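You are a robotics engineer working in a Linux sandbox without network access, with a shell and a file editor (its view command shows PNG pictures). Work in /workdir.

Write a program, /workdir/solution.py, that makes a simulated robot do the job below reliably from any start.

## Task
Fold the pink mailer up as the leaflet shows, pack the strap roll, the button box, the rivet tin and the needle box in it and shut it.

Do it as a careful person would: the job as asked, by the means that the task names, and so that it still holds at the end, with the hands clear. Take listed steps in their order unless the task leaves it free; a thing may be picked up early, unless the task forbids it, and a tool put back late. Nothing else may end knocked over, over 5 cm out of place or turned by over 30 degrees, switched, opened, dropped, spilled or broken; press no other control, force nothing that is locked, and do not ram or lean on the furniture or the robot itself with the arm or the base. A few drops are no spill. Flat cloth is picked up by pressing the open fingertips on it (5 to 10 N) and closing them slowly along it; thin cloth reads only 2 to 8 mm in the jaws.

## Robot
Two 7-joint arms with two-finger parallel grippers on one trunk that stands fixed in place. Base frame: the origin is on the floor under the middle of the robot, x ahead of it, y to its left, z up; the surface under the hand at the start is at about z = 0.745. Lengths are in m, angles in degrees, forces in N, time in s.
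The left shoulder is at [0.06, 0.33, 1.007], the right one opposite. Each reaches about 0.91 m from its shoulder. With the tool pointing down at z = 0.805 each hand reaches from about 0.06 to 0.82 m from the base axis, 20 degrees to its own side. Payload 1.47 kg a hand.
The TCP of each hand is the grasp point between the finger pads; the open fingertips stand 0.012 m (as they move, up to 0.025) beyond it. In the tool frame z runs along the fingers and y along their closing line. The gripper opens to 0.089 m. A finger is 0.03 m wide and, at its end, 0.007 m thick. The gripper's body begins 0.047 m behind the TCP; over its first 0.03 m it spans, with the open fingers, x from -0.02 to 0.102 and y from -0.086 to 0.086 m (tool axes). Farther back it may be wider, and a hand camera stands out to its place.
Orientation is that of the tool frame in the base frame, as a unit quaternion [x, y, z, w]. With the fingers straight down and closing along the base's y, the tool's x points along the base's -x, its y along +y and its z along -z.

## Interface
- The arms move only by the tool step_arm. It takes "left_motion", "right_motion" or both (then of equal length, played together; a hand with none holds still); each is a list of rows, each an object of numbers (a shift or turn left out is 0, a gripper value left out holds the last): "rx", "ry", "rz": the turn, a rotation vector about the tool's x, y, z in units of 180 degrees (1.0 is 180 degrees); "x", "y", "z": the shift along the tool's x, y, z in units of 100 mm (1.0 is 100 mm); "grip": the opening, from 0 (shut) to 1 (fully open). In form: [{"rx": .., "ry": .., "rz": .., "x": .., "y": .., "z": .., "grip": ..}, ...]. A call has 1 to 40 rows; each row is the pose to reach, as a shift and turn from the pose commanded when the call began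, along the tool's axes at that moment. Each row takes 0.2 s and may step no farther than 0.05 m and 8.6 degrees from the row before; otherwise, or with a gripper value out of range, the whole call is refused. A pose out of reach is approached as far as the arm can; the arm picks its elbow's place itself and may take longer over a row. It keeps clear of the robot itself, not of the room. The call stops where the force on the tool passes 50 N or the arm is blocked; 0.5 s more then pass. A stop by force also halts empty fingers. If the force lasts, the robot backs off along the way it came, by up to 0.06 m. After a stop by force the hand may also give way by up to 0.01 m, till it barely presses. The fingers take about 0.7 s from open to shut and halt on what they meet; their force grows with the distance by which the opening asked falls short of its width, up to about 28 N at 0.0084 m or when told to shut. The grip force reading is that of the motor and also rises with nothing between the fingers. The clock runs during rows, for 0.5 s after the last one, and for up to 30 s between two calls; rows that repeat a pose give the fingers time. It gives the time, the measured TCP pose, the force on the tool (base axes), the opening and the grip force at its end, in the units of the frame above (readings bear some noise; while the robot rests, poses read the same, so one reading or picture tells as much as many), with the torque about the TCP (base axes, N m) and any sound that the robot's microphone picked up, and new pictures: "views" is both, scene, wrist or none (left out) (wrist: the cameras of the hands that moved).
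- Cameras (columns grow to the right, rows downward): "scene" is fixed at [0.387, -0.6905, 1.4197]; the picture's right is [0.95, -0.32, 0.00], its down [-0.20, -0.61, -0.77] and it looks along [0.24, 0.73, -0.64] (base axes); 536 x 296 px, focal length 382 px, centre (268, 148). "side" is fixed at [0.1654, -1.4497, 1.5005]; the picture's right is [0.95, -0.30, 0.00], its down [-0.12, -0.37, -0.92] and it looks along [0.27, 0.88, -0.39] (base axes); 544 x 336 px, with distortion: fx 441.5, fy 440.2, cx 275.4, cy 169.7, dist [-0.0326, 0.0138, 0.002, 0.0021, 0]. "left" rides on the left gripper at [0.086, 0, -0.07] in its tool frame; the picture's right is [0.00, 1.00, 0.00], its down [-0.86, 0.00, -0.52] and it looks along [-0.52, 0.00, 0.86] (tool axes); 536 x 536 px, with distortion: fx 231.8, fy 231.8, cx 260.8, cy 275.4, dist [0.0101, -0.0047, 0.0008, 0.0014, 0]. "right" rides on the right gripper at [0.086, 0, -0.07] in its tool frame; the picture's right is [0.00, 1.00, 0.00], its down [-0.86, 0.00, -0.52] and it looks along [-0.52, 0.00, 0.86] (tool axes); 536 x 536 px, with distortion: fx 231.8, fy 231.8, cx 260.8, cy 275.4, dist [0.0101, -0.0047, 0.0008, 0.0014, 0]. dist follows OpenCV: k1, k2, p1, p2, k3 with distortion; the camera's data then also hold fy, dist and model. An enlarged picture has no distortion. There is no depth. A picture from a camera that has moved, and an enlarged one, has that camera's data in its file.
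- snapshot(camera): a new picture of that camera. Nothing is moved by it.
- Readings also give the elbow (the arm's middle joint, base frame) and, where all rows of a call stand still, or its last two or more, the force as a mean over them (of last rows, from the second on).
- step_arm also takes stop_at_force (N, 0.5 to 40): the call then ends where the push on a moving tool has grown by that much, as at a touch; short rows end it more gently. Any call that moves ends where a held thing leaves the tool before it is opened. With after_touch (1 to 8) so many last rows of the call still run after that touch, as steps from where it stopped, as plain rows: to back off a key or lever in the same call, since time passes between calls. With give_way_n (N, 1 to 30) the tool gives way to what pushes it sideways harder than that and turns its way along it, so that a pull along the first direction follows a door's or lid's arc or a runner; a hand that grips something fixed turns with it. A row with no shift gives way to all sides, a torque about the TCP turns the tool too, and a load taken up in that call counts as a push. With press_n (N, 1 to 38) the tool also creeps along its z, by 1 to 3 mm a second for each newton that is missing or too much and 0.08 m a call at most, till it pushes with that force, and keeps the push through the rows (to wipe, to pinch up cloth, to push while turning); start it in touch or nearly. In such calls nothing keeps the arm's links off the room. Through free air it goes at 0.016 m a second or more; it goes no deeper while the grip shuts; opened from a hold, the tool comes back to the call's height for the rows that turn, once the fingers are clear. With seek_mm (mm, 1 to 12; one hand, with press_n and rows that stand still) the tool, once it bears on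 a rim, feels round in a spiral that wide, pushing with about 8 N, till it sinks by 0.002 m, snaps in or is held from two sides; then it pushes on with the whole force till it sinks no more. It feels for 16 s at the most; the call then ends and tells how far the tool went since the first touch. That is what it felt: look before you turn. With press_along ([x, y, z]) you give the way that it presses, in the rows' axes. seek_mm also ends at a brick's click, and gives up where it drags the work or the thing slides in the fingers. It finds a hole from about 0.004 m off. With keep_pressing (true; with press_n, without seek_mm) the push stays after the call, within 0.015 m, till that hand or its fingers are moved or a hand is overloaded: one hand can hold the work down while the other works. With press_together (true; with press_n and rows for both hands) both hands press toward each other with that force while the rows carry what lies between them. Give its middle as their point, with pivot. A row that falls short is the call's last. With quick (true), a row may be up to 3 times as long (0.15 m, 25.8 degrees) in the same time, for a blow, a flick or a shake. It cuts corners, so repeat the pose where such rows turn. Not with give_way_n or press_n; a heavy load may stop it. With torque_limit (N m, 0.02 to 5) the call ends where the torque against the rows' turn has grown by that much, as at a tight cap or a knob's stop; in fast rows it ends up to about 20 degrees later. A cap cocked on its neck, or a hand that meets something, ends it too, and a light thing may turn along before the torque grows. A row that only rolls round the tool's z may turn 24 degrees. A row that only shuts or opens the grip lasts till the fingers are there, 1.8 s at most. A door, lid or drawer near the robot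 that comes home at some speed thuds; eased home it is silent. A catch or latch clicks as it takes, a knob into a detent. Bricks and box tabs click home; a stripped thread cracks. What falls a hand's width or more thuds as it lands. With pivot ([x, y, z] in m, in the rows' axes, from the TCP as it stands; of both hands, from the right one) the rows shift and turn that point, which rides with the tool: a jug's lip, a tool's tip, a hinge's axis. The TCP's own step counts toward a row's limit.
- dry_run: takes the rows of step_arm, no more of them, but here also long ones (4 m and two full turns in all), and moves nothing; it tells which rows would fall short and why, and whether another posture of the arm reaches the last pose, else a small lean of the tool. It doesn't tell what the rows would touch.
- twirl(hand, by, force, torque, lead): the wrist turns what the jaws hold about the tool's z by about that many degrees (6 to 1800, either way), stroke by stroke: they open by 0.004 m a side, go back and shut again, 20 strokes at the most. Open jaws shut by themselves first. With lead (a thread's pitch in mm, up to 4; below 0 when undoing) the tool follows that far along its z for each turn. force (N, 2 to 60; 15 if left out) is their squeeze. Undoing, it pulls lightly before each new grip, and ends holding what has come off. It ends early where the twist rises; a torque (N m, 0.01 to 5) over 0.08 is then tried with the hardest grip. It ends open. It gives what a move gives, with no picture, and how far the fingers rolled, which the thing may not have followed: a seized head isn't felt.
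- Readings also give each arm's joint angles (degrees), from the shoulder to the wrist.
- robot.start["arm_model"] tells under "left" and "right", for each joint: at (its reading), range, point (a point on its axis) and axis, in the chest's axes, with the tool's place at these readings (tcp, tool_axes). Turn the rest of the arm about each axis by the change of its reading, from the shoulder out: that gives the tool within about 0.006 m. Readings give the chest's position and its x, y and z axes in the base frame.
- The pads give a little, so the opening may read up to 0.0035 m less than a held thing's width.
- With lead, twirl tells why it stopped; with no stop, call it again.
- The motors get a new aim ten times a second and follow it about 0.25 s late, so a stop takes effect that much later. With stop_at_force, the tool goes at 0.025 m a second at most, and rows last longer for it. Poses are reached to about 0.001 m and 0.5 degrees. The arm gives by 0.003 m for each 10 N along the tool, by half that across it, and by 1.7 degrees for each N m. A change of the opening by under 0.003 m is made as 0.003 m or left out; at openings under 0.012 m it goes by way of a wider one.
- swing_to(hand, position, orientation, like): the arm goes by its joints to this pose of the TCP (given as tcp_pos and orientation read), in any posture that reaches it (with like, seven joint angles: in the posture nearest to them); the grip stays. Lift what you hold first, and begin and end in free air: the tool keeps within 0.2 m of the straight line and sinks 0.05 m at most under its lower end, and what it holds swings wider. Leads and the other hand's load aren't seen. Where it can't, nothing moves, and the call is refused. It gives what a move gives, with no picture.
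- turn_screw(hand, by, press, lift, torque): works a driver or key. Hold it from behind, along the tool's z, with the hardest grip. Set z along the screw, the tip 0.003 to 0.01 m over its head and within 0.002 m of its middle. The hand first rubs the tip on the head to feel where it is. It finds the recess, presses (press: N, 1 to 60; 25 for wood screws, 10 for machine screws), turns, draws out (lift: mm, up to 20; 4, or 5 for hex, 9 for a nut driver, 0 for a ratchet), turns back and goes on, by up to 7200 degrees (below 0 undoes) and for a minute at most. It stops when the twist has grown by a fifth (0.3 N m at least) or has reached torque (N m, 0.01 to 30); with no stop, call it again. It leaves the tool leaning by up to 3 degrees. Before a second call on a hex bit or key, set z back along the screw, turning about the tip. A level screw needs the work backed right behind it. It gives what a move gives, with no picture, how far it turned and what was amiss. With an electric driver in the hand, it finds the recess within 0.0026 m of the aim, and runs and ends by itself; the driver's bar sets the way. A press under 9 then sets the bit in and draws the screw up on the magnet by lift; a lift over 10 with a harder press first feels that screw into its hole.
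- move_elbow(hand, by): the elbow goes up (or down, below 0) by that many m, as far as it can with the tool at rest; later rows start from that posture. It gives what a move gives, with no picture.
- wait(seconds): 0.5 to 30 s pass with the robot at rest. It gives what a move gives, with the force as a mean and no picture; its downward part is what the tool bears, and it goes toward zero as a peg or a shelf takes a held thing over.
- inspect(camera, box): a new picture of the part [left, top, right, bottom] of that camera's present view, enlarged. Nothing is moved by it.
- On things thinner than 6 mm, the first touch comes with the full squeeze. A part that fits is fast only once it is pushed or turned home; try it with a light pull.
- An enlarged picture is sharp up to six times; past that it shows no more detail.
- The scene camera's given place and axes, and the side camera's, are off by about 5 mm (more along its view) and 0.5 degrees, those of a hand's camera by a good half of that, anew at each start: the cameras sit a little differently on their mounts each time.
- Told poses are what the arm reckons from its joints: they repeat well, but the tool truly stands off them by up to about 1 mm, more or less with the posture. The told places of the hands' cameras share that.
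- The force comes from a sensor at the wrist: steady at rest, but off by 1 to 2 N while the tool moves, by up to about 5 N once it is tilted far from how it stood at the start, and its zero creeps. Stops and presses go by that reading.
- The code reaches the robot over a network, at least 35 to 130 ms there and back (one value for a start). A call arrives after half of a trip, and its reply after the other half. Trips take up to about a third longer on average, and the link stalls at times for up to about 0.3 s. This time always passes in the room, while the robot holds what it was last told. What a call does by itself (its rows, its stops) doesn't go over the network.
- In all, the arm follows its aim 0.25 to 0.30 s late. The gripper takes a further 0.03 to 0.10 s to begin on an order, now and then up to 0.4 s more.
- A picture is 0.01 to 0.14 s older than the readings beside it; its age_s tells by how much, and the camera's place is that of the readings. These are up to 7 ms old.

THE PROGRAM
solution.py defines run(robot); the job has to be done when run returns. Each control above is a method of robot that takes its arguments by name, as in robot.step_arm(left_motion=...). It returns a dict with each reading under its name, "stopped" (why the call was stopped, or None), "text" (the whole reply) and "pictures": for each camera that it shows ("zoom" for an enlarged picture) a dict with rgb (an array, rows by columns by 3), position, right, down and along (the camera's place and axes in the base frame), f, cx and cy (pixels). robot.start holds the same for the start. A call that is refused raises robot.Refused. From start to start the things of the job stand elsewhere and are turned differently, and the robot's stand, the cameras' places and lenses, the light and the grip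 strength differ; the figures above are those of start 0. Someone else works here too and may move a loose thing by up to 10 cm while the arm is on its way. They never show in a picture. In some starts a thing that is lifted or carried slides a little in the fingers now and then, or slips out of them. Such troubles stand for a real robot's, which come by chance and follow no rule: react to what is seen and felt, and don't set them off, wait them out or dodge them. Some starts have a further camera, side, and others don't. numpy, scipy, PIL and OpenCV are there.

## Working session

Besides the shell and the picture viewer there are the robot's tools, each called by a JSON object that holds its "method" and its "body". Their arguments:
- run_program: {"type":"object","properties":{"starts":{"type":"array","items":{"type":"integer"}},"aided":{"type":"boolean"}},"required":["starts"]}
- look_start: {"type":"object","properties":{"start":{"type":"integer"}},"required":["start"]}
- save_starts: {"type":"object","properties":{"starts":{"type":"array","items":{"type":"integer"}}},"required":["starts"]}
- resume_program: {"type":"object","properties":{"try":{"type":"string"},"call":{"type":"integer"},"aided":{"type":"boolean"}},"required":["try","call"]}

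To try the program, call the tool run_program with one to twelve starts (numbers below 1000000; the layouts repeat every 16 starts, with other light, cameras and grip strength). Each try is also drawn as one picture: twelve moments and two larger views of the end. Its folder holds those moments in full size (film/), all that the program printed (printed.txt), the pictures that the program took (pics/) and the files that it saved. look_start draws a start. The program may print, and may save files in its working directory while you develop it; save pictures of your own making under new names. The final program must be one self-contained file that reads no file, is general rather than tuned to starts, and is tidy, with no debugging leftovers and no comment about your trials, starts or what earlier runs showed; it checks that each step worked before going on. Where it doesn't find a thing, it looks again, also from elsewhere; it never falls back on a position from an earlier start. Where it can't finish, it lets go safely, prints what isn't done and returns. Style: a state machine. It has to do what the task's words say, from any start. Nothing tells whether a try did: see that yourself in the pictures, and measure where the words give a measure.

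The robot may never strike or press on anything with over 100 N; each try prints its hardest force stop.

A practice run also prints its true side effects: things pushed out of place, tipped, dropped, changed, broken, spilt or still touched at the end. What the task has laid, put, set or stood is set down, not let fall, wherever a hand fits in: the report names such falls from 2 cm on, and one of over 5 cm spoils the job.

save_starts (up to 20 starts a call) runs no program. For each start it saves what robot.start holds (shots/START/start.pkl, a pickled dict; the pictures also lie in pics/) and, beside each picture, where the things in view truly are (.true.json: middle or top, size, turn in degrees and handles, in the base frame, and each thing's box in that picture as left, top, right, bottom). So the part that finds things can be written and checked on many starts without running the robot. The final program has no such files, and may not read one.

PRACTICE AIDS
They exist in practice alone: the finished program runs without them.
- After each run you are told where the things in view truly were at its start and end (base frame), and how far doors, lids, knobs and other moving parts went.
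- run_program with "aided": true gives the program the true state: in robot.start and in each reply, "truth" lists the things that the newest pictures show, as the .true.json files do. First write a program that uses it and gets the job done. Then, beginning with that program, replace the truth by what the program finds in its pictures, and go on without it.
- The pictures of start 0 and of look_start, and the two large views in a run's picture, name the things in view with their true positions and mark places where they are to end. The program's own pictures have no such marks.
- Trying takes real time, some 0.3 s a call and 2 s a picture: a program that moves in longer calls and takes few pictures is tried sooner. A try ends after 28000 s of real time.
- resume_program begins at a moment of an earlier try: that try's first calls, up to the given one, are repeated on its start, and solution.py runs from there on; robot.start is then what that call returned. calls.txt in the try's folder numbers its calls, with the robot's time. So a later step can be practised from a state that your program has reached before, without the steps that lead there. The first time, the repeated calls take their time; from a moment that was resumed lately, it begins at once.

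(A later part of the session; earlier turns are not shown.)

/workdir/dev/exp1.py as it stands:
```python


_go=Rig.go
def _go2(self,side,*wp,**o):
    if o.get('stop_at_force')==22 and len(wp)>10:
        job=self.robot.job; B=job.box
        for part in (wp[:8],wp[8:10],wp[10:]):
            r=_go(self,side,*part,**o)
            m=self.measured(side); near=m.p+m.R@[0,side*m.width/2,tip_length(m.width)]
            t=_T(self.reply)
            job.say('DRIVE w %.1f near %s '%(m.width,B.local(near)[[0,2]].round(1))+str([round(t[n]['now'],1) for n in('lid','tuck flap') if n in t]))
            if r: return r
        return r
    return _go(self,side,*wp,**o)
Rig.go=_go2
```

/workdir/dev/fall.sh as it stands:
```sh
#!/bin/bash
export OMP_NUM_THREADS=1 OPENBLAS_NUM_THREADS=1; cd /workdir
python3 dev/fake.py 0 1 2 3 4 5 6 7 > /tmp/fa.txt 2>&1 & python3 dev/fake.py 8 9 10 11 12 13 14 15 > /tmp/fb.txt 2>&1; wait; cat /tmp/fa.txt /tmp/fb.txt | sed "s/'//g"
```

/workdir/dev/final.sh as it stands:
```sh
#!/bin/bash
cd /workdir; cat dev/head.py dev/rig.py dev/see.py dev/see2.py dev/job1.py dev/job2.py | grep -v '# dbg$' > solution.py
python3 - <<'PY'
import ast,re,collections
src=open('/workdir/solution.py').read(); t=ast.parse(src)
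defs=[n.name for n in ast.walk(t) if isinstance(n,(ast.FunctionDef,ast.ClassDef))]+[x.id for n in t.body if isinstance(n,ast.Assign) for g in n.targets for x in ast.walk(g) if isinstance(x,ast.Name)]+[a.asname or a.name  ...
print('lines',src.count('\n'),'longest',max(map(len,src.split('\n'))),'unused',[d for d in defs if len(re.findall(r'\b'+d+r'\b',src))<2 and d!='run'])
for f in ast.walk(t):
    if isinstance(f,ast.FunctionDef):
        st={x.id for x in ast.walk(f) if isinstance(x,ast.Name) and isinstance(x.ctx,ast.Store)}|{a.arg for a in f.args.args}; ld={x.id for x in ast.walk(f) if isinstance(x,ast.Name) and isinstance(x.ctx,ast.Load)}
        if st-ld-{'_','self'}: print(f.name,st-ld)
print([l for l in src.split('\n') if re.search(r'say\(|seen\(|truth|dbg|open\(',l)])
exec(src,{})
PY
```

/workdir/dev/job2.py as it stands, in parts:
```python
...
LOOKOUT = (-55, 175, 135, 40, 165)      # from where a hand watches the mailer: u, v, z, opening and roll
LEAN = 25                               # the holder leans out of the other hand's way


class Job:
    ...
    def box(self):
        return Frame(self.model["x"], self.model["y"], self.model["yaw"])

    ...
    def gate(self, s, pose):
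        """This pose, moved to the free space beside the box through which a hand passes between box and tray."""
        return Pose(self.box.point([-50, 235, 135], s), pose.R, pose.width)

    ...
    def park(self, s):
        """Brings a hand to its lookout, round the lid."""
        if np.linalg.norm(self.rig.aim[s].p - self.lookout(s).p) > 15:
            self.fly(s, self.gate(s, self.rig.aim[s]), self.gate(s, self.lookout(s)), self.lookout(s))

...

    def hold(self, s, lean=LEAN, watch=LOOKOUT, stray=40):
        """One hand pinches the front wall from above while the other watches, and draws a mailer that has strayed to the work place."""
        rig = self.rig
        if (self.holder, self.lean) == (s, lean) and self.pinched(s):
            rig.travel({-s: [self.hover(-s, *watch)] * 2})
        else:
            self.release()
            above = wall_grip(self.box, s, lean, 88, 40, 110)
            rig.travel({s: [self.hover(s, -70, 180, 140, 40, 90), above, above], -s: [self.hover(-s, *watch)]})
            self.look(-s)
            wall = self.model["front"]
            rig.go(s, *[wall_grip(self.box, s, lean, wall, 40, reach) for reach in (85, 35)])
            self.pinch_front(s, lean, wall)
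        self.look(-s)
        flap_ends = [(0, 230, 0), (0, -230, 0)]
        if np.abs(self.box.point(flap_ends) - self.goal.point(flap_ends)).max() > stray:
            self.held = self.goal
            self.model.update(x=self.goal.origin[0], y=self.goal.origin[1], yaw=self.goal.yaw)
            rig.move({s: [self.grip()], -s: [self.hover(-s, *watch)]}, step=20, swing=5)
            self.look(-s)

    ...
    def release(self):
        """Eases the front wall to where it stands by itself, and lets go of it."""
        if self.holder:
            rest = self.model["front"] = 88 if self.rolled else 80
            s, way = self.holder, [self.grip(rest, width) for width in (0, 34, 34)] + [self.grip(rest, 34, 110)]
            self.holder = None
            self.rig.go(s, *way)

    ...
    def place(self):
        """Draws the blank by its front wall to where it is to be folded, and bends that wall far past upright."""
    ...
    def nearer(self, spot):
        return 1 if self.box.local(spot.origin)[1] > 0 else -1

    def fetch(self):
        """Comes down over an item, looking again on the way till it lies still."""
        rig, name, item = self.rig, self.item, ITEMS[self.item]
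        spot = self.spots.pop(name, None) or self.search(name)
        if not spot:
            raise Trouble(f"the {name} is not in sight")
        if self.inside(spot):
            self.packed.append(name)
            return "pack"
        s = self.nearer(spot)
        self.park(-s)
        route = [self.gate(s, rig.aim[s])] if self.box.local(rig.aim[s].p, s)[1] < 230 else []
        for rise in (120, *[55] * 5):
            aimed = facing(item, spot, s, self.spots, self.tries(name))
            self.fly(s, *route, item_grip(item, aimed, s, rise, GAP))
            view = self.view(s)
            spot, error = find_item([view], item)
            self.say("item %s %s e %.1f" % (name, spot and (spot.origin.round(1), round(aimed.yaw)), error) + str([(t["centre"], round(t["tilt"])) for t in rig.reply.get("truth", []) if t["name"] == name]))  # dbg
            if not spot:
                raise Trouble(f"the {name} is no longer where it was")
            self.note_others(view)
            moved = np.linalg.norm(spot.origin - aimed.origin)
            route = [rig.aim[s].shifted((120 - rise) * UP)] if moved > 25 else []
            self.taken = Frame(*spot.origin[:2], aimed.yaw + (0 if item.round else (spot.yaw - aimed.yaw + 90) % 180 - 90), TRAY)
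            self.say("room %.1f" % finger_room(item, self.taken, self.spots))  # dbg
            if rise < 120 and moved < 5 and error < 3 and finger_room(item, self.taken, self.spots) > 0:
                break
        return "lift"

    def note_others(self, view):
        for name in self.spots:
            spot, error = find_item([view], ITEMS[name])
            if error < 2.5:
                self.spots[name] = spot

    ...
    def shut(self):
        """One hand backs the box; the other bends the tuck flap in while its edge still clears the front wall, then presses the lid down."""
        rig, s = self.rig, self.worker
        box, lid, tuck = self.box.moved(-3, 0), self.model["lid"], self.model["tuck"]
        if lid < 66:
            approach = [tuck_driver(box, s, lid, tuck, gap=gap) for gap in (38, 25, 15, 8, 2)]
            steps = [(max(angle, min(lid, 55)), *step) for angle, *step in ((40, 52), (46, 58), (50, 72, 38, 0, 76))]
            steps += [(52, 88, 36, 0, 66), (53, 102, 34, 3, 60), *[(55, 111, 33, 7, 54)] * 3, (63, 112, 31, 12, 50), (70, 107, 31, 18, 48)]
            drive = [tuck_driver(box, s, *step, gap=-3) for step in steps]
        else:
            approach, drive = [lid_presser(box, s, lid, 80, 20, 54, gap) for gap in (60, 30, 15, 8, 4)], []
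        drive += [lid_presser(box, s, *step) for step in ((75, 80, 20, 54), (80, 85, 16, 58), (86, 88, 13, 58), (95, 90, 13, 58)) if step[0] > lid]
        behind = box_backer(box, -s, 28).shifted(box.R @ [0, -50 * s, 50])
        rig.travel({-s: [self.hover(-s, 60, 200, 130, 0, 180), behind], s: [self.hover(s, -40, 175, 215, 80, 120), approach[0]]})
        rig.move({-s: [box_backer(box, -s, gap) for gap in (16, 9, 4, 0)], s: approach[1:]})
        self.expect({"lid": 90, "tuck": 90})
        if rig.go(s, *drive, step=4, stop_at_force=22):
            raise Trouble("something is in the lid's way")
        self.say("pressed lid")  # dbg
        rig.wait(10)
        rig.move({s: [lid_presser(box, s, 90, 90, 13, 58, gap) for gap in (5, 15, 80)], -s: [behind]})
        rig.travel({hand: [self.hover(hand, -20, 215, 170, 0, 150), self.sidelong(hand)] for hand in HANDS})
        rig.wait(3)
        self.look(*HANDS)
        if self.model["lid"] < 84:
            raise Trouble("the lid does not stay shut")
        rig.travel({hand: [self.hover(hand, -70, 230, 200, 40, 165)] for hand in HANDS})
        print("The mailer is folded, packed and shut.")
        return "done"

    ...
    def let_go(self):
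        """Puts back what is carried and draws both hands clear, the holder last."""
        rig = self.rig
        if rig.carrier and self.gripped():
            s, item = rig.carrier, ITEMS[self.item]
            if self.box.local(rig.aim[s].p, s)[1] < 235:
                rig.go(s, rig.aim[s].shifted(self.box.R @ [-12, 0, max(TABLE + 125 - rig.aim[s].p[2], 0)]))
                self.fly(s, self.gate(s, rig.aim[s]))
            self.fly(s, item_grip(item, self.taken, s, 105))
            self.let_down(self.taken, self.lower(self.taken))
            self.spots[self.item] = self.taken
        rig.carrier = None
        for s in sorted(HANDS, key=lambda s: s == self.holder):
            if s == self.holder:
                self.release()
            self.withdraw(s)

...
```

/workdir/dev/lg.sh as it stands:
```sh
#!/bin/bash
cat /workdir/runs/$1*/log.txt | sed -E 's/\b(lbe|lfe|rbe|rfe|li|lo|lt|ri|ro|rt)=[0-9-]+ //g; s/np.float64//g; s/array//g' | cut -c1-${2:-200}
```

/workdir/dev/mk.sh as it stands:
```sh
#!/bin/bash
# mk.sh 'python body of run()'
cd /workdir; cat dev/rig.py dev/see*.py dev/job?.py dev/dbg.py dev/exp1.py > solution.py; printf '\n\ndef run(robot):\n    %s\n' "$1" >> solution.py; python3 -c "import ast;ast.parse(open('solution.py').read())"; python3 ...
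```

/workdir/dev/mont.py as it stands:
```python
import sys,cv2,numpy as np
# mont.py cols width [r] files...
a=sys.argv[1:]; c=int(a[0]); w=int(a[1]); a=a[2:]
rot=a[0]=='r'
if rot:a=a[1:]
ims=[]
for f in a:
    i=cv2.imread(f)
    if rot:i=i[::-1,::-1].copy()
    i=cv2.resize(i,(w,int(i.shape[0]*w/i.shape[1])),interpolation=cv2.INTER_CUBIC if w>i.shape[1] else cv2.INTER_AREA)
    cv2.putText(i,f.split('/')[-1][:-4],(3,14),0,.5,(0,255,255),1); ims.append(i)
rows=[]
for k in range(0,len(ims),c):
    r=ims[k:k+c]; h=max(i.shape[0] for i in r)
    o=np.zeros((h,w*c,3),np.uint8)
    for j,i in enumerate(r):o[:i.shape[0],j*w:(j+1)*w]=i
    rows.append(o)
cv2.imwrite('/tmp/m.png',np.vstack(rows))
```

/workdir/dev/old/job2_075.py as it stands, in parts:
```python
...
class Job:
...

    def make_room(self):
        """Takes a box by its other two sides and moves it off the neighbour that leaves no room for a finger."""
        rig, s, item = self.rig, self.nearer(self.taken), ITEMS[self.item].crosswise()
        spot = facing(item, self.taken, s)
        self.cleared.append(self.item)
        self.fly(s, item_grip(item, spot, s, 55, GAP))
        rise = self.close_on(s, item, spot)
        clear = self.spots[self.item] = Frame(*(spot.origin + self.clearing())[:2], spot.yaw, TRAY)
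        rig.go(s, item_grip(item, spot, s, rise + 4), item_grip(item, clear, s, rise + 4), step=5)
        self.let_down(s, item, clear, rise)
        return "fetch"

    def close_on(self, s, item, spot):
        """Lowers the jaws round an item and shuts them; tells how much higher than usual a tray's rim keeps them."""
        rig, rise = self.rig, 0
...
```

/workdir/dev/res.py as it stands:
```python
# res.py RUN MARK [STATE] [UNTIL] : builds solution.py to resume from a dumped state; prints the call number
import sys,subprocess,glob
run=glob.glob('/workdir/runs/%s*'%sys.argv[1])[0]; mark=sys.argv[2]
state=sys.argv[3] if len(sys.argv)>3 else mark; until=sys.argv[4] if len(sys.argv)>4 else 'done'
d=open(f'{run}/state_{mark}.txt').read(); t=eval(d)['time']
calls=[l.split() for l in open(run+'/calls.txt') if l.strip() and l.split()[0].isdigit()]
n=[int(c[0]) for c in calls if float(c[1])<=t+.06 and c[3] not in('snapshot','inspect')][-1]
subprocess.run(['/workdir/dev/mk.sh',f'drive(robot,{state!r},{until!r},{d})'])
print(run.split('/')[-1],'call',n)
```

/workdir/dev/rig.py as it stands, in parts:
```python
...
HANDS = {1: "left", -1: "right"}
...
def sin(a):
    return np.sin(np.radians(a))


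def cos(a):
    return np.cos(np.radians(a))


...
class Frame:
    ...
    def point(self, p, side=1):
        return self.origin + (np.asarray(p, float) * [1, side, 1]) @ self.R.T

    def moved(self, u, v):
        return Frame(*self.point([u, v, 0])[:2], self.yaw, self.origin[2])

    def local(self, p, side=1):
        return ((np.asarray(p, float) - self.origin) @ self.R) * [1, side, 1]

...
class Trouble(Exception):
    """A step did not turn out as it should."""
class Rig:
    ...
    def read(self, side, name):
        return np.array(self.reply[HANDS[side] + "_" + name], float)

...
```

```bash
cd /workdir; cat dev/see2.py; sed -n '/^class Item/,$p' dev/see.py | head -150
```

```text
# ---------------------------------------------------------------- the things to pack

class Item:
    """A flat box or round thing: its size, its colour, and where and how it is set in the mailer."""

    def __init__(self, size, colour, place, lean=0, tilt=0, roll=0, shiny=False):
        self.size, self.colour, self.place = size, colour, place
        self.lean, self.tilt, self.roll = lean, tilt, roll
        self.round = size[0] == size[1]
        self.width = size[0] if roll else size[1]
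        outline = [(cos(a), sin(a)) for a in range(0, 360, 10)] if self.round else rectangle(-1, 1, -1, 1)
        self.corners = np.vstack([lifted(np.array(outline) * size[:2] / 2, z) for z in (size[2] if shiny else 0, size[2])])


ITEMS = {
    "strap roll": Item((52, 52, 20), lambda v: (v.blue > .11) & (v.red > -.05) & (v.blue > v.red + .07) & (v.light < -.4), (30, 35), lean=-4, tilt=18),
    "button box": Item((40, 60, 18), lambda v: (v.blue < -.6) & (v.red - v.blue / 4 < .75) & (v.red + v.blue < -.3), (-27, 37), lean=-6),
    "rivet tin": Item((50, 50, 18), lambda v: (np.abs(v.red - .12) < .09) & (np.abs(v.blue - .095) < .095) & (v.light > -1.2) | v.white,
                      (32, -35), lean=-4, tilt=18, shiny=True),
    "needle box": Item((30, 75, 17), lambda v: (v.red < -.22) & (v.blue > .03) & (v.light > -1.2), (-25, -37), tilt=-8, roll=90),
}
TRAY = TABLE + 5
GAP = 15                                # by how much the jaws are wider than an item as they come down on it
ROSE = np.array([(cos(a), sin(a)) for a in range(0, 360, 10)]).T


def match_item(view, item, outline, z):
    """The place at which the item's silhouette best fits an outline in the picture, and by how many mm the two differ."""
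    extent, middle = (outline @ ROSE).max(axis=0) + .5, view.on_plane(outline, z + item.size[2] / 2).mean(axis=0)
    gaps = lambda p: (view.project(Frame(*p, z).point(item.corners)) @ ROSE).max(axis=0) - extent
    start = min(([*middle[:2], yaw] for yaw in ([0] if item.round else range(-90, 90, 15))), key=lambda p: np.std(gaps(p)))
    found = least_squares(gaps, start, x_scale=[1, 1, 2], loss="soft_l1", max_nfev=20)
    return Frame(*found.x, z), np.sqrt(np.mean(found.fun ** 2)) * ((middle - view.place) @ view.axes[:, 2]) / view.K[0, 0]


def find_item(views, item, z=TRAY):
    """Place of the item as it stands on a level surface, and how badly it fits (in mm); the place is None if nothing is like it."""
    best = None, 7
    for view in views:
        mask = cv2.morphologyEx((item.colour(view) * view.clear).astype(np.uint8), cv2.MORPH_OPEN, np.ones((3, 3), np.uint8))
        for contour in cv2.findContours(mask, cv2.RETR_EXTERNAL, cv2.CHAIN_APPROX_SIMPLE)[0]:
            outline = cv2.convexHull(contour)[:, 0].astype(float)
            ground = view.on_plane(outline, z + item.size[2])
            share = cv2.contourArea(ground[:, :2].astype(np.float32)) / (item.size[0] * item.size[1])
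            in_reach = np.all((ground[:, 0] > 250) & (ground[:, 0] < 820) & (np.abs(ground[:, 1]) < 700))
            if in_reach and .3 < share < 3 and cv2.contourArea(contour) > .6 * cv2.contourArea(cv2.convexHull(contour)):
                best = min(best, match_item(view, item, outline, z), key=lambda found: found[1])
    return best


def finger_room(item, spot, others):
    """How far the open fingers round an item stay clear of the other items, given as name: spot."""
    pads = [(a, e * (item.width / 2 + b), 0) for a in np.linspace(-15 - item.size[2] * sin(item.tilt), 15, 5) for b in (2, GAP / 2 + 10) for e in (1, -1)]
    pads = spot.point(np.array(pads) @ turn("z", item.roll).T)
    outlines = [cv2.convexHull(at.point(ITEMS[name].corners)[:, :2].astype(np.float32)) for name, at in others.items() if at]
    return min((-cv2.pointPolygonTest(outline, (x, y), True) for outline in outlines for x, y, _ in pads), default=np.inf)
```

```bash
cd /workdir; sed -n '296,345p' runs/088_start233/calls.txt | awk '{printf "%s:%s:%s ",$1,$2,$4}'; echo; ls runs/088_start233/pics/*.png | xargs -n1 basename | awk -F_ '$1>=296 && $1<=345' | xargs
```

```text
296:483.7:step_arm 297:484.6:move_elbow 298:485.9:step_arm 299:486.0:snapshot 300:486.1:snapshot 301:486.1:snapshot 302:486.2:snapshot 303:487.5:step_arm 304:488.5:step_arm 305:490.4:swing_to 306:491.9:step_arm 307:493.1:step_arm 308:494.2:swing_to 309:495.1:move_elbow 310:496.0:move_elbow 311:497.7:step_arm 312:497.8:snapshot 313:497.9:snapshot 314:499.4:move_elbow 315:502.1:step_arm 316:504.7:step_arm 317:504.7:snapshot 318:504.8:snapshot 319:506.6:step_arm 320:507.8:move_elbow 321:509.7:step_arm 322:509.7:snapshot 323:509.8:snapshot 324:510.8:move_elbow 325:513.4:step_arm 326:514.7:step_arm 327:514.8:snapshot 328:514.9:snapshot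 329:514.9:snapshot 330:515.0:snapshot 331:516.3:step_arm 332:517.3:step_arm 333:519.2:swing_to 334:520.7:step_arm 335:521.9:step_arm 336:523.0:swing_to 337:523.9:move_elbow 338:526.2:step_arm 339:526.3:snapshot 340:526.3:snapshot 341:527.8:move_elbow 342:530.6:step_arm 343:533.1:step_arm 344:533.2:snapshot 345:533.3:snapshot 
301_right.png 303_right.png 309_left.png 311_left.png 312_right.png 313_scene.png 322_left.png 323_right.png 327_left.png 328_right.png 331_left.png 332_right.png 338_right.png 339_left.png 340_right.png 341_scene.png
```

```bash
cd /workdir; P=runs/088_start233/pics; python3 dev/mont.py 3 520 $P/323_right.png $P/328_right.png $P/332_right.png $P/338_right.png $P/341_scene.png $P/331_left.png
```

```text
(no output)
```

View /tmp/m.png

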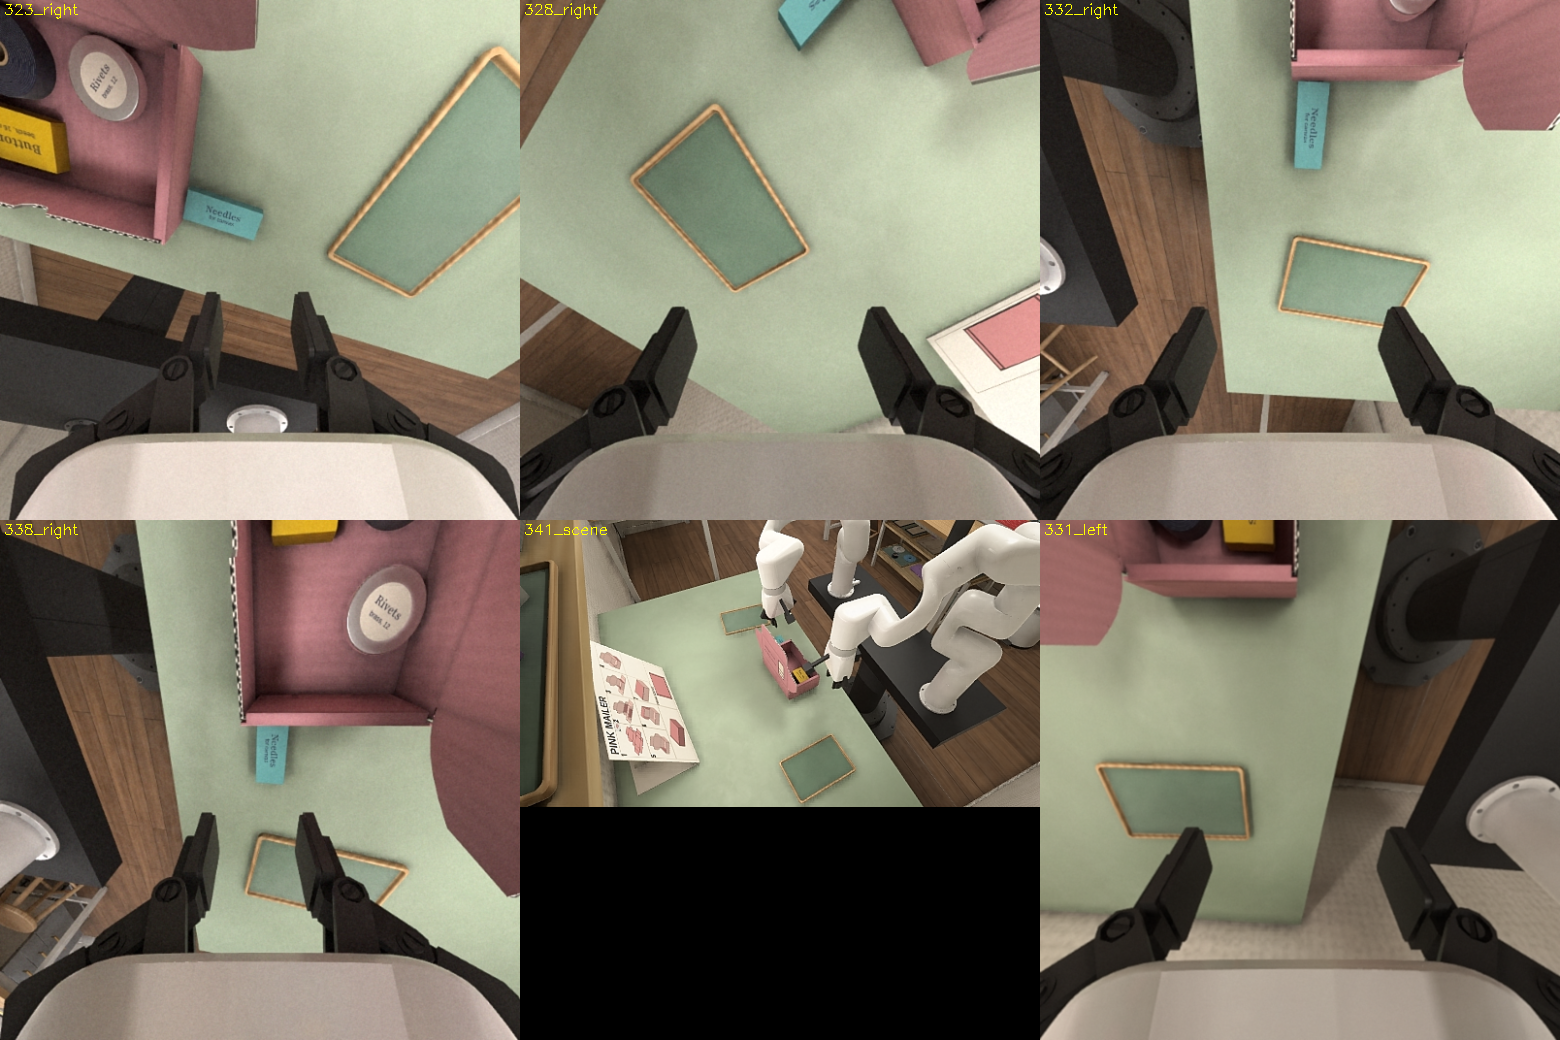

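```bash
cd /workdir; python3 - <<'E'
p='/workdir/dev/job2.py'; s=open(p).read()
s=s.replace("(63, 112, 31, 12, 50), (70, 107, 31, 18, 48)]","(63, 112, 31, 12, 50), (71, 106, 29, 16, 44)]")
s=s.replace('''    def hold(self, s, lean=LEAN, watch=LOOKOUT, stray=40):
        """One hand pinches the front wall from above while the other watches, and draws a mailer that has strayed to the work place."""
        rig = self.rig
''','''    def hold(self, s, lean=LEAN, watch=LOOKOUT, stray=40, goal=None):
        """One hand pinches the front wall from above while the other watches, and draws a mailer that has strayed to the work place."""
        rig, goal = self.rig, goal or self.goal
''')
s=s.replace('''        if np.abs(self.box.point(flap_ends) - self.goal.point(flap_ends)).max() > stray:
            self.held = self.goal
            self.model.update(x=self.goal.origin[0], y=self.goal.origin[1], yaw=self.goal.yaw)
''','''        if np.abs(self.box.point(flap_ends) - goal.point(flap_ends)).max() > stray:
            self.held = goal
            self.model.update(x=goal.origin[0], y=goal.origin[1], yaw=goal.yaw)
''')
s=s.replace('''        s = self.nearer(spot)
        self.park(-s)
        route = [self.gate''','''        s = self.nearer(spot)
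        if self.box.local(spot.origin, s)[1] < ELBOW_ROOM - 30:
            self.spots[name] = spot
            return "make_room"
        self.park(-s)
        route = [self.gate''')
s=s.replace('''    def note_others(self, view):''','''    def make_room(self):
        """Draws the box aside from an item that lies so close that the box hides it or is in the hand's way."""
        spot = self.spots[self.item]
        s = self.nearer(spot)
        shift = ELBOW_ROOM - self.box.local(spot.origin, s)[1]
        for hand in HANDS:
            self.park(hand)
        self.hold(-s, stray=4, goal=self.box.moved(0, -s * shift))
        self.release()
        if self.box.local(spot.origin, s)[1] < ELBOW_ROOM - 30:
            raise Trouble(f"the box is still too close to the {self.item}")
        return "fetch"

    def note_others(self, view):''')
s=s.replace('''LEAN = 25                               # the holder leans out of the other hand's way
''','''LEAN = 25                               # the holder leans out of the other hand's way
BERTH = 235                             # this far beside the box's middle, a hand is clear of the box and its lid
''').replace("ELBOW_ROOM","BERTH").replace("self.box.point([-50, 235, 135], s)","self.box.point([-50, BERTH, 135], s)").replace("if self.box.local(rig.aim[s].p, s)[1] < 235:","if self.box.local(rig.aim[s].p, s)[1] < BERTH:").replace("self.box.local(rig.aim[s].p, s)[1] < 230 else","self.box.local(rig.aim[s].p, s)[1] < BERTH - 5 else")
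open(p,'w').write(s)
E
ls runs/088_start233/state_* | xargs -n1 basename | xargs; grep -n "== pack" runs/088_start233/log.txt; sed -n '/^def work_place/,/^$/p' dev/see.py; python3 - <<'E'
import glob,re,numpy as np
for d in sorted(glob.glob('/workdir/runs/088_*')):
    s=eval(open(d+'/state_pack.txt').read()); m=s['model']; c,si=np.cos(np.radians(m['yaw'])),np.sin(np.radians(m['yaw']))
    print(d[-3:],[(round((v[1]-m['x'])*c+(v[2]-m['y'])*si),round(-(v[1]-m['x'])*si+(v[2]-m['y'])*c)) for v in s['spots'].values() if v])
E
```

```text
state_back_wall.txt state_done.txt state_ears.txt state_fetch.txt state_fetch2.txt state_fetch3.txt state_fetch4.txt state_fetch5.txt state_fetch6.txt state_fetch7.txt state_fetch8.txt state_fetch9.txt state_flaps.txt state_front_wall.txt state_give_up.txt state_lift.txt state_lift2.txt state_lift3.txt state_lift4.txt state_lift5.txt state_pack.txt state_pack2.txt state_pack3.txt state_pack4.txt state_pack5.txt state_pack6.txt state_pack7.txt state_pack8.txt state_pack9.txt state_place.txt state_recover.txt state_recover2.txt state_recover3.txt state_recover4.txt state_recover5.txt state_sides.txt state_stow.txt state_stow2.txt state_stow3.txt state_stow4.txt state_survey.txt
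56:== pack 328.2
67:== pack 358.2
78:== pack 384.7
89:== pack 410.2
100:== pack 446.6
113:== pack 469.1
119:== pack 497.7
125:== pack 526.2
131:== pack 554.4
def work_place(model, edge, rims):
    """Where to fold: square to the robot, within easy reach, with room for a finger beside both flaps."""
    x = min(edge + 215, 495)
    ends = np.array([(u, s * v, 0) for s in (1, -1) for u, v in ((-58, 230), (-30, 230), (0, 230), (30, 230), (58, 230), (120, 150), (200, 141))])

218 [(89, 326), (-2, 342), (-1, -321), (-88, -310)]
224 [(151, 341), (60, 350), (169, -326), (82, -331)]
225 [(80, 335), (-9, 350), (31, -337), (-56, -363)]
226 [(81, 346), (-11, 345), (35, -348), (-51, -372)]
227 [(101, 351), (15, 337), (29, -329), (-61, -342)]
228 [(208, 321), (119, 336), (139, -332), (53, -360)]
229 [(165, 341), (82, 376), (120, -357), (33, -339)]
230 [(180, 307), (93, 326), (118, -377), (41, -334)]
231 [(105, 326), (15, 338), (120, -326), (31, -336)]
232 [(84, 354), (-5, 335), (39, -316), (-48, -327)]
233 [(156, 341), (67, 344), (63, -355), (-24, -338)]
235 [(48, 336), (-41, 338), (64, -372), (-21, -390)]
```

```bash
cd /workdir; python3 - <<'E'
p='/workdir/dev/job2.py'; s=open(p).read()
s=s.replace('''        if self.box.local(spot.origin, s)[1] < BERTH - 30:
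            self.spots[name] = spot''','''        if self.hemmed_in(spot):
            self.spots[name] = spot''')
s=s.replace('''        if self.box.local(spot.origin, s)[1] < BERTH - 30:
            raise Trouble''','''        if self.hemmed_in(spot):
            raise Trouble''')
s=s.replace('''    def fetch(self):''','''    def hemmed_in(self, spot):
        """Whether an item lies so close beside the box that the box hides it or is in the hand's way."""
        return 98 < abs(self.box.local(spot.origin)[1]) < BERTH - 30

    def fetch(self):''')
s=s.replace('''        """Draws the box aside from an item that lies so close that the box hides it or is in the hand's way."""
''','''        """Draws the box aside from the item."""
''')
open(p,'w').write(s)
E
python3 dev/res.py 088_start233 pack6 pack done
```

```text
088_start233 call 283
```

{"method": "resume_program", "body": {"try": "088_start233", "call": 283, "aided": true}}

```text
start 233: the program ran to its end; ended at 703 s after 152 calls; force stops 0; side effects: none; picture: runs/089_start233/film.png
truly, at the start (base frame, m): pink mailer middle [0.522, 0.032, 0.746], turned -119.0 degrees; strap roll middle [0.614, 0.369, 0.76], turned -83.0 degrees; pink mailer inside top [0.526, 0.03, 0.748], turned -119.0 degrees; button box middle [0.525, 0.363, 0.759], turned -88.0 degrees; rivet tin middle [0.596, -0.335, 0.759], turned -94.0 degrees; needle box middle [0.507, -0.325, 0.758], turned -99.0 degrees; pink mailer left front ear middle [0.502, 0.184, 0.746], turned to -0.0 degrees (shut 90.0, open 0.0); pink mailer right inner wall middle [0.425, -0.142, 0.746], turned to 0.0 degrees (shut 90.0, open 0.0); pink mailer right wall top middle [0.442, -0.112, 0.746], turned to 0.0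 degrees (shut 90.0, open 0.0); pink mailer right outer wall middle [0.459, -0.081, 0.746], turned to 0.0 degrees (shut 90.0, open 0.0); pink mailer left outer wall middle [0.586, 0.146, 0.746], turned to 0.0 degrees (shut 90.0, open 0.0); pink mailer left wall top middle [0.603, 0.176, 0.746], turned to 0.0 degrees (shut 90.0, open 0.0); pink mailer left inner wall middle [0.62, 0.206, 0.746], turned to 0.0 degrees (shut 90.0, open 0.0); pink mailer right back ear middle [0.543, -0.119, 0.746], turned to 0.0 degrees (shut 90.0, open 0.0); pink mailer front wall middle [0.442, 0.078, 0.746], turned to 0.0 degrees (shut 90.0, open 0.0); pink mailer right front ear middle [0.383, -0.03, 0.746], turned to -0.0 degrees (shut 90.0, open 0.0)
truly, at the end (base frame, m): pink mailer middle [0.482, 0.018, 0.746], turned -87.0 degrees; strap roll middle [0.514, 0.056, 0.758], turned -123.0 degrees; pink mailer inside top [0.486, 0.019, 0.748], turned -87.0 degrees; button box middle [0.457, 0.057, 0.757], turned 92.0 degrees; rivet tin middle [0.519, -0.016, 0.757], turned -27.0 degrees; needle box middle [0.461, -0.021, 0.756], turned -86.0 degrees; pink mailer left wall top middle [0.477, 0.113, 0.809], turned to 92.6 degrees (shut 90.0, open 0.0); pink mailer right wall top middle [0.487, -0.077, 0.809], turned to 92.5 degrees (shut 90.0, open 0.0); pink mailer left front ear middle [0.443, 0.112, 0.777], turned to 89.5 degrees (shut 90.0, open 0.0); pink mailer right front ear middle [0.453, -0.078, 0.777], turned to 89.5 degrees (shut 90.0, open 0.0); pink mailer left outer wall middle [0.477, 0.117, 0.778], turned to 89.6 degrees (shut 90.0, open 0.0); pink mailer right outer wall middle [0.487, -0.08, 0.778], turned to 89.6 degrees (shut 90.0, open 0.0); pink mailer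 left lid wing middle [0.478, 0.103, 0.784], turned to 95.2 degrees (shut 90.0, open 0.0); pink mailer right lid wing middle [0.487, -0.067, 0.784], turned to 94.0 degrees (shut 90.0, open 0.0); pink mailer left inner wall middle [0.478, 0.11, 0.778], turned to 86.8 degrees (shut 90.0, open 0.0); pink mailer right inner wall middle [0.487, -0.073, 0.778], turned to 86.9 degrees (shut 90.0, open 0.0)
truly, parts that move: pink mailer left front ear turns from 90 (shut) to 0 (open) degrees: -0 at the start, -0.1 to 165.9 on the way, 89.5 at the end; pink mailer right inner wall turns from 90 (shut) to 0 (open) degrees: 0 at the start, 0 to 109.7 on the way, 86.9 at the end; pink mailer right wall top turns from 90 (shut) to 0 (open) degrees: 0 at the start, 0 to 98.8 on the way, 92.5 at the end; pink mailer right outer wall turns from 90 (shut) to 0 (open) degrees: 0 at the start, 0 to 90.4 on the way, 89.6 at the end; pink mailer left outer wall turns from 90 (shut) to 0 (open) degrees: 0 at the start, -0.1 to 90.4 on the way, 89.6 at the end; pink mailer left wall top turns from 90 (shut) to 0 (open) degrees: 0 at the start, 0 to 98.2 on the way, 92.6 at the end; pink mailer left inner wall turns from 90 (shut) to 0 (open) degrees: 0 at the start, 0 to 108.9 on the way, 86.8 at the end; pink mailer right back ear turns from 90 (shut) to 0 (open) degrees: 0 at the start, -23.9 to 153.4 on the way, 89.6 at the end
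515 stow TROUBLE the item slipped out of the jaws
The mailer is folded, packed and shut.
```

```bash
cd /workdir; bash dev/lg.sh 089_start233 200 | sed -E 's/\| [a-z=0-9 -]*\|/|/'
```

```text
== pack 469.1
== fetch 469.1
== make_room 479.4
490 SEEN 497.8 13.5 y4.2  mis 0.00 | 495 13 746 y5 t0 | L -0.3 0.0 -0.6 R -0.4 0.0 -0.4 
494 SEEN 500.6 13.0 y3.1  mis 0.00 | 498 13 747 y4 t0 | L -1.0 0.0 2.1 R -0.2 0.0 -0.4 
496 SEEN 487.2 103.3 y4.7  mis 0.00 | 485 103 747 y6 t0 | L -0.4 -2.5 2.7 R 0.0 0.1 -0.5 
== fetch 498.3
503 item needle box (([ 464.8, -129.8,  750. ]), 4) e 2.6[([0.464, -0.13, 0.753], 0)] | 485 104 746 y6 t0 | L -0.2 -0.1 0.0 R -0.5 -0.3 -0.5 
503 room inf | 485 104 746 y6 t0 | L -0.2 -0.1 0.0 R -0.5 -0.3 -0.5 
505 item needle box (([ 464.6, -129.6,  750. ]), 3) e 2.8[([0.464, -0.13, 0.753], 0)] | 485 104 746 y6 t0 | L 0.1 0.0 0.2 R -0.4 -0.1 -0.1 
505 room inf | 485 104 746 y6 t0 | L 0.1 0.0 0.2 R -0.4 -0.1 -0.1 
== lift 505.1
508 close at 0.0 | 485 104 746 y6 t0 | L 0.1 0.0 -0.1 R -0.6 0.0 -0.6 
== stow 510.9
513 SEEN 486.2 105.4 y7.0  mis 0.00 | 485 104 746 y6 t0 | L -0.2 -0.3 0.2 R -0.3 -0.2 -0.7 
515 TROUBLE the item slipped out of the jaws | 485 104 746 y6 t0 | L 0.0 -0.1 -0.1 R -0.3 -0.1 -0.4 heard: thud stopped in row 3 (right hand): the held thing left the tool; the commanded pose is now
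== recover 514.8
529 SEEN 485.3 104.1 y6.5  mis 0.01 | 485 104 746 y6 t0 | L 0.2 -0.1 0.2 R -0.2 0.0 -0.6 
== pack 529.2
== fetch 529.2
== make_room 539.9
549 SEEN 487.9 104.5 y5.1  mis 0.00 | 485 104 746 y6 t0 | L -0.4 0.1 -0.7 R -0.3 0.0 -0.5 
553 SEEN 488.4 103.7 y3.9  mis 0.00 | 486 103 747 y5 t0 | L -0.6 -0.3 2.1 R -0.2 0.0 -0.7 
554 SEEN 482.7 132.0 y5.0  mis 0.00 | 480 132 747 y6 t0 | L -0.5 0.0 2.5 R 0.0 0.0 -0.7 
== fetch 556.4
562 item needle box (([ 444.4, -106.8,  750. ]), 6) e 2.6[([0.444, -0.107, 0.753], 0)] | 480 132 746 y7 t0 | L 0.1 0.2 0.1 R -0.4 -0.3 -0.7 
562 room inf | 480 132 746 y7 t0 | L 0.1 0.2 0.1 R -0.4 -0.3 -0.7 
563 item needle box (([ 444.1, -106.5,  750. ]), 6) e 2.8[([0.444, -0.107, 0.753], 0)] | 480 132 746 y7 t0 | L 0.3 0.2 0.1 R -0.4 -0.1 -0.6 
563 room inf | 480 132 746 y7 t0 | L 0.3 0.2 0.1 R -0.4 -0.1 -0.6 
== lift 563.3
566 close at 0.0 | 480 132 746 y7 t0 | L 0.0 0.4 0.3 R -0.2 0.0 -0.5 
== stow 569.0
570 SEEN 481.5 133.8 y7.5  mis 0.00 | 480 132 746 y7 t0 | L -0.1 0.1 0.2 R -0.3 -0.2 -0.7 
577 set down 5.1 w 30.0 | 480 133 746 y7 t0 | L 0.1 0.1 0.3 R -0.5 -0.2 0.0 
== pack 583.2
== check_contents 583.2
591 in box strap roll [31.5 33.   3. ] 1.2[([31., 33., 13.])] | 481 133 746 y7 t0 | L -0.1 -0.2 0.4 R -0.2 -0.1 -0.6 
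591 in box button box [-23.8  35.9   3. ] 1.1[([-25.,  37.,  12.])] | 481 133 746 y7 t0 | L -0.1 -0.2 0.4 R -0.2 -0.1 -0.6 
591 in box rivet tin [ 26.8 -40.    3. ] 5.0[([ 34., -38.,  12.])] | 481 133 746 y7 t0 | L -0.1 -0.2 0.4 R -0.2 -0.1 -0.6 
591 in box needle box [-24.1 -38.7   3. ] 2.3[([-24., -37.,  11.])] | 481 133 746 y7 t0 | L -0.1 -0.2 0.4 R -0.2 -0.1 -0.6 
591 SEEN 480.9 132.9 y6.9  mis 0.02 | 481 133 746 y7 t0 | L -0.1 -0.2 0.4 R -0.2 -0.1 -0.6 
== wings 591.0
595 SEEN 483.5 132.8 y5.5  mis 0.01 | 481 133 746 y7 t0 | L -0.4 -0.2 -0.7 R -0.2 0.0 -0.7 
599 SEEN 484.5 131.4 y4.2  mis 0.01 | 483 131 747 y5 t1 | L -0.5 0.2 2.2 R -0.1 0.0 -0.7 
601 SEEN 496.0 17.9 y-1.1  mis 0.01 | 494 18 747 y0 t0 | L 0.0 0.4 -0.1 R -0.2 0.0 -0.5 
612 wing over w 12.0 | 496 19 747 y0 t0 | L -0.3 1.5 3.6 R -0.4 -2.2 -0.7 
617 SEEN 495.1 18.1 y1.5 rw=122 mis 0.07 | 495 18 747 y0 t0 | L -1.1 0.3 5.6 R -0.2 -0.6 -1.1 
622 SEEN 496.3 18.4 y2.0  mis 0.01 | 495 18 746 y0 t0 | L 0.0 0.0 0.2 R 0.0 -0.4 -0.8 
626 SEEN 496.3 19.6 y3.9  mis 0.01 | 496 19 747 y2 t1 | L 0.2 0.2 0.1 R -0.9 -1.0 3.0 
638 wing over w 11.5 | 497 18 747 y2 t0 | L -1.6 0.3 -2.2 R -0.5 -1.7 4.4 
644 SEEN 497.2 19.4 y1.0 lw=118 mis 0.05 | 496 19 747 y2 t0 | L -0.6 -0.3 -1.2 R -0.2 -0.8 4.5 
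== tuck 643.5
649 SEEN 494.6 19.3 y2.6  mis 0.03 | 496 19 746 y2 t0 | L -0.6 -0.2 -1.1 R 0.2 -0.6 -0.5 
668 SEEN 496.9 19.7 y2.7 l=34 t=40 mis 0.03 | 497 19 746 y3 t0 | L -0.9 -0.2 -0.9 R 0.3 -0.6 -1.2 
== shut 667.9
678 DRIVE w 54.8 near [-48.7 101.2] [55.4, 113.5] | 494 20 746 y3 t0 | L 2.4 0.0 -0.7 R -5.0 0.1 2.4 
680 DRIVE w 45.6 near [-53.8  76.9] [66.9, 121.4] | 490 19 746 y3 t0 | L -1.1 -0.2 -0.9 R -0.4 0.3 3.6 
683 DRIVE w 59.6 near [-87.4  48.2] [91.0, 88.5] | 482 18 746 y3 t0 | L -0.8 -0.2 -0.8 R -0.5 -1.2 6.2 
683 pressed lid | 482 18 746 y3 t0 | L -0.8 -0.2 -0.8 R -0.5 -1.2 6.2 
701 SEEN 483.9 18.2 y3.0 l=93 t=90 mis 0.02 | 482 18 746 y3 t0 | L -0.8 -0.4 -1.1 R 0.1 -0.6 -0.8 
```

```bash
cd /workdir; cp dev/exp1.py dev/old/exp_drive.py; : > dev/exp1.py; bash dev/final.sh; cp solution.py dev/old/final_b.py; sed -n 1,8p solution.py; grep -n "#" solution.py | cut -c1-170; timeout 500 bash dev/fall.sh 2>&1 | tail -20
```

```text
lines 1495 longest 154 unused []
[]
"""Folds the pink mailer, packs the four items in it and shuts it.

A model of the blank, with one angle for each crease, is fitted to the hand cameras' pictures before and after each step.
The steps are the states of a state machine (class Job); a step that fails is followed by a fresh look and another try.
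"""
import re

import numpy as np
13:# Lengths are in mm and angles in degrees unless a name says otherwise.
15:DOWN = np.diag([-1.0, 1.0, -1.0])       # fingers down, closing along v, camera towards the robot
20:ELBOW_UP = [20, 0, 0, 120, 0, 65, -140]  # joint angles of an easy posture over the table
100:        self.carrier = None         # the hand that carries an item
214:# ---------------------------------------------------------------- the mailer's shape
272:# ---------------------------------------------------------------- pictures
274:MOUNT = ("pitch", "pan", "roll", "right", "down", "along", "bleed")     # a hand camera's errors; bleed is of edges, in pixels
275:OPEN_TIP = np.array([14.1, 49.6, 12.3])                         # what the camera sees as the end of an open finger
471:# ---------------------------------------------------------------- the table from above
530:# ---------------------------------------------------------------- the things to pack
552:GAP = 15                                # by how much the jaws are wider than an item as they come down on it
588:# ---------------------------------------------------------------- hand poses
589:# All are written for the left hand; s is +1 for it and -1 for the right, e is -1 at the front wall and +1 at the back.
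770:# ---------------------------------------------------------------- the job
777:LOOKOUT = (-55, 175, 135, 40, 165)      # from where a hand watches the mailer: u, v, z, opening and roll
778:LEAN = 25                               # the holder leans out of the other hand's way
779:BERTH = 235                             # this far beside the box's middle, a hand is clear of the box and its lid
787:        self.model, self.tables = {}, {}            # the mailer and the cameras as last seen; the table's colour in each camera
788:        self.loose, self.doubtful = [], []          # creases fitted at every look, and those that a step has just worked on
789:        self.goal, self.worker = None, 1            # where to fold, and the hand that does the one-sided steps
790:        self.holder, self.held = None, None         # the hand on the front wall, and where it holds the mailer
792:        self.curled = {}                            # for each side flap that was rolled, the number of clicks heard before
793:        self.rolled, self.winged = [], []           # the sides whose walls and wings are done
794:        self.spots, self.packed = {}, []            # where the items were last seen, and which of them are in
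795:        self.item, self.taken = None, None          # the item at hand, and where it was picked up
802:    # ---- looking
838:    # ---- getting about
873:    # ---- holding the mailer
919:    # ---- finding the blank and raising its front wall
1031:    # ---- the back wall and the ears
1102:    # ---- the side walls
1197:    # ---- packing
1356:    # ---- the lid
1431:    # ---- setbacks
0 t=451 el 2 [34, 37] l J3 -27..69 sw -11..57 r J3 -19..45 sw -8..16 maxy 0.577 {lim: 1, jump: 1}
1 t=459 el 5 [3, 40] l J3 -30..24 sw -13..12 r J3 -52..72 sw -15..62 maxy 0.413 {lim: 1}
2 t=459 el 8 [41, 26] l J3 -45..71 sw -12..58 r J3 -45..51 sw -14..15 maxy 0.581 {lim: 1}
3 t=464 el 5 [40, 2, 74] l J3 -43..162 sw -31..42 r J3 -27..69 sw -7..57 maxy 0.406 {lim: 1, jump: 2}
4 t=457 el 3 [53, 79] l J3 -33..45 sw -13..16 r J3 -28..69 sw -6..58 maxy 0.378 {lim: 1, jump: 1}
5 t=457 el 4 [70, 46] l J3 -39..45 sw -11..17 r J3 -29..70 sw -6..60 maxy 0.411 {lim: 1, jump: 1}
6 t=456 el 2 [99, 12] l J3 -40..20 sw -16..13 r J3 -23..68 sw -6..55 maxy 0.343 {lim: 3}
7 t=456 el 3 [43, 7] l J3 -32..65 sw -15..20 r J3 -28..69 sw -6..58 maxy 0.380 {lim: 1, jump: 1}
8 t=457 el 4 [62, 12] l J3 -43..40 sw -12..18 r J3 -27..69 sw -13..58 maxy 0.394 {lim: 1}
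9 t=455 el 1 [24, 47] l J3 -13..35 sw -7..12 r J3 -30..70 sw -4..60 maxy 0.399 {lim: 1}
10 t=460 el 6 [7, 23] l J3 -35..23 sw -10..13 r J3 -51..72 sw -14..61 maxy 0.418 {lim: 1}
11 t=456 el 3 [40, 6] l J3 -37..26 sw -15..15 r J3 -23..68 sw -11..56 maxy 0.364 {lim: 2}
12 t=456 el 3 [29, 3] l J3 -27..38 sw -9..14 r J3 -30..70 sw -4..61 maxy 0.383 {lim: 1}
13 t=458 el 4 [75, 3] l J3 -43..84 sw -12..36 r J3 -26..69 sw -7..57 maxy 0.379 {lim: 1}
14 t=454 el 3 [14, 41] l J3 -26..68 sw -12..57 r J3 -35..28 sw -13..10 maxy 0.581 {lim: 1}
15 t=455 el 2 [16, 20] l J3 -25..54 sw -11..13 r J3 -29..70 sw -6..60 maxy 0.370 {lim: 1, jump: 1}
```

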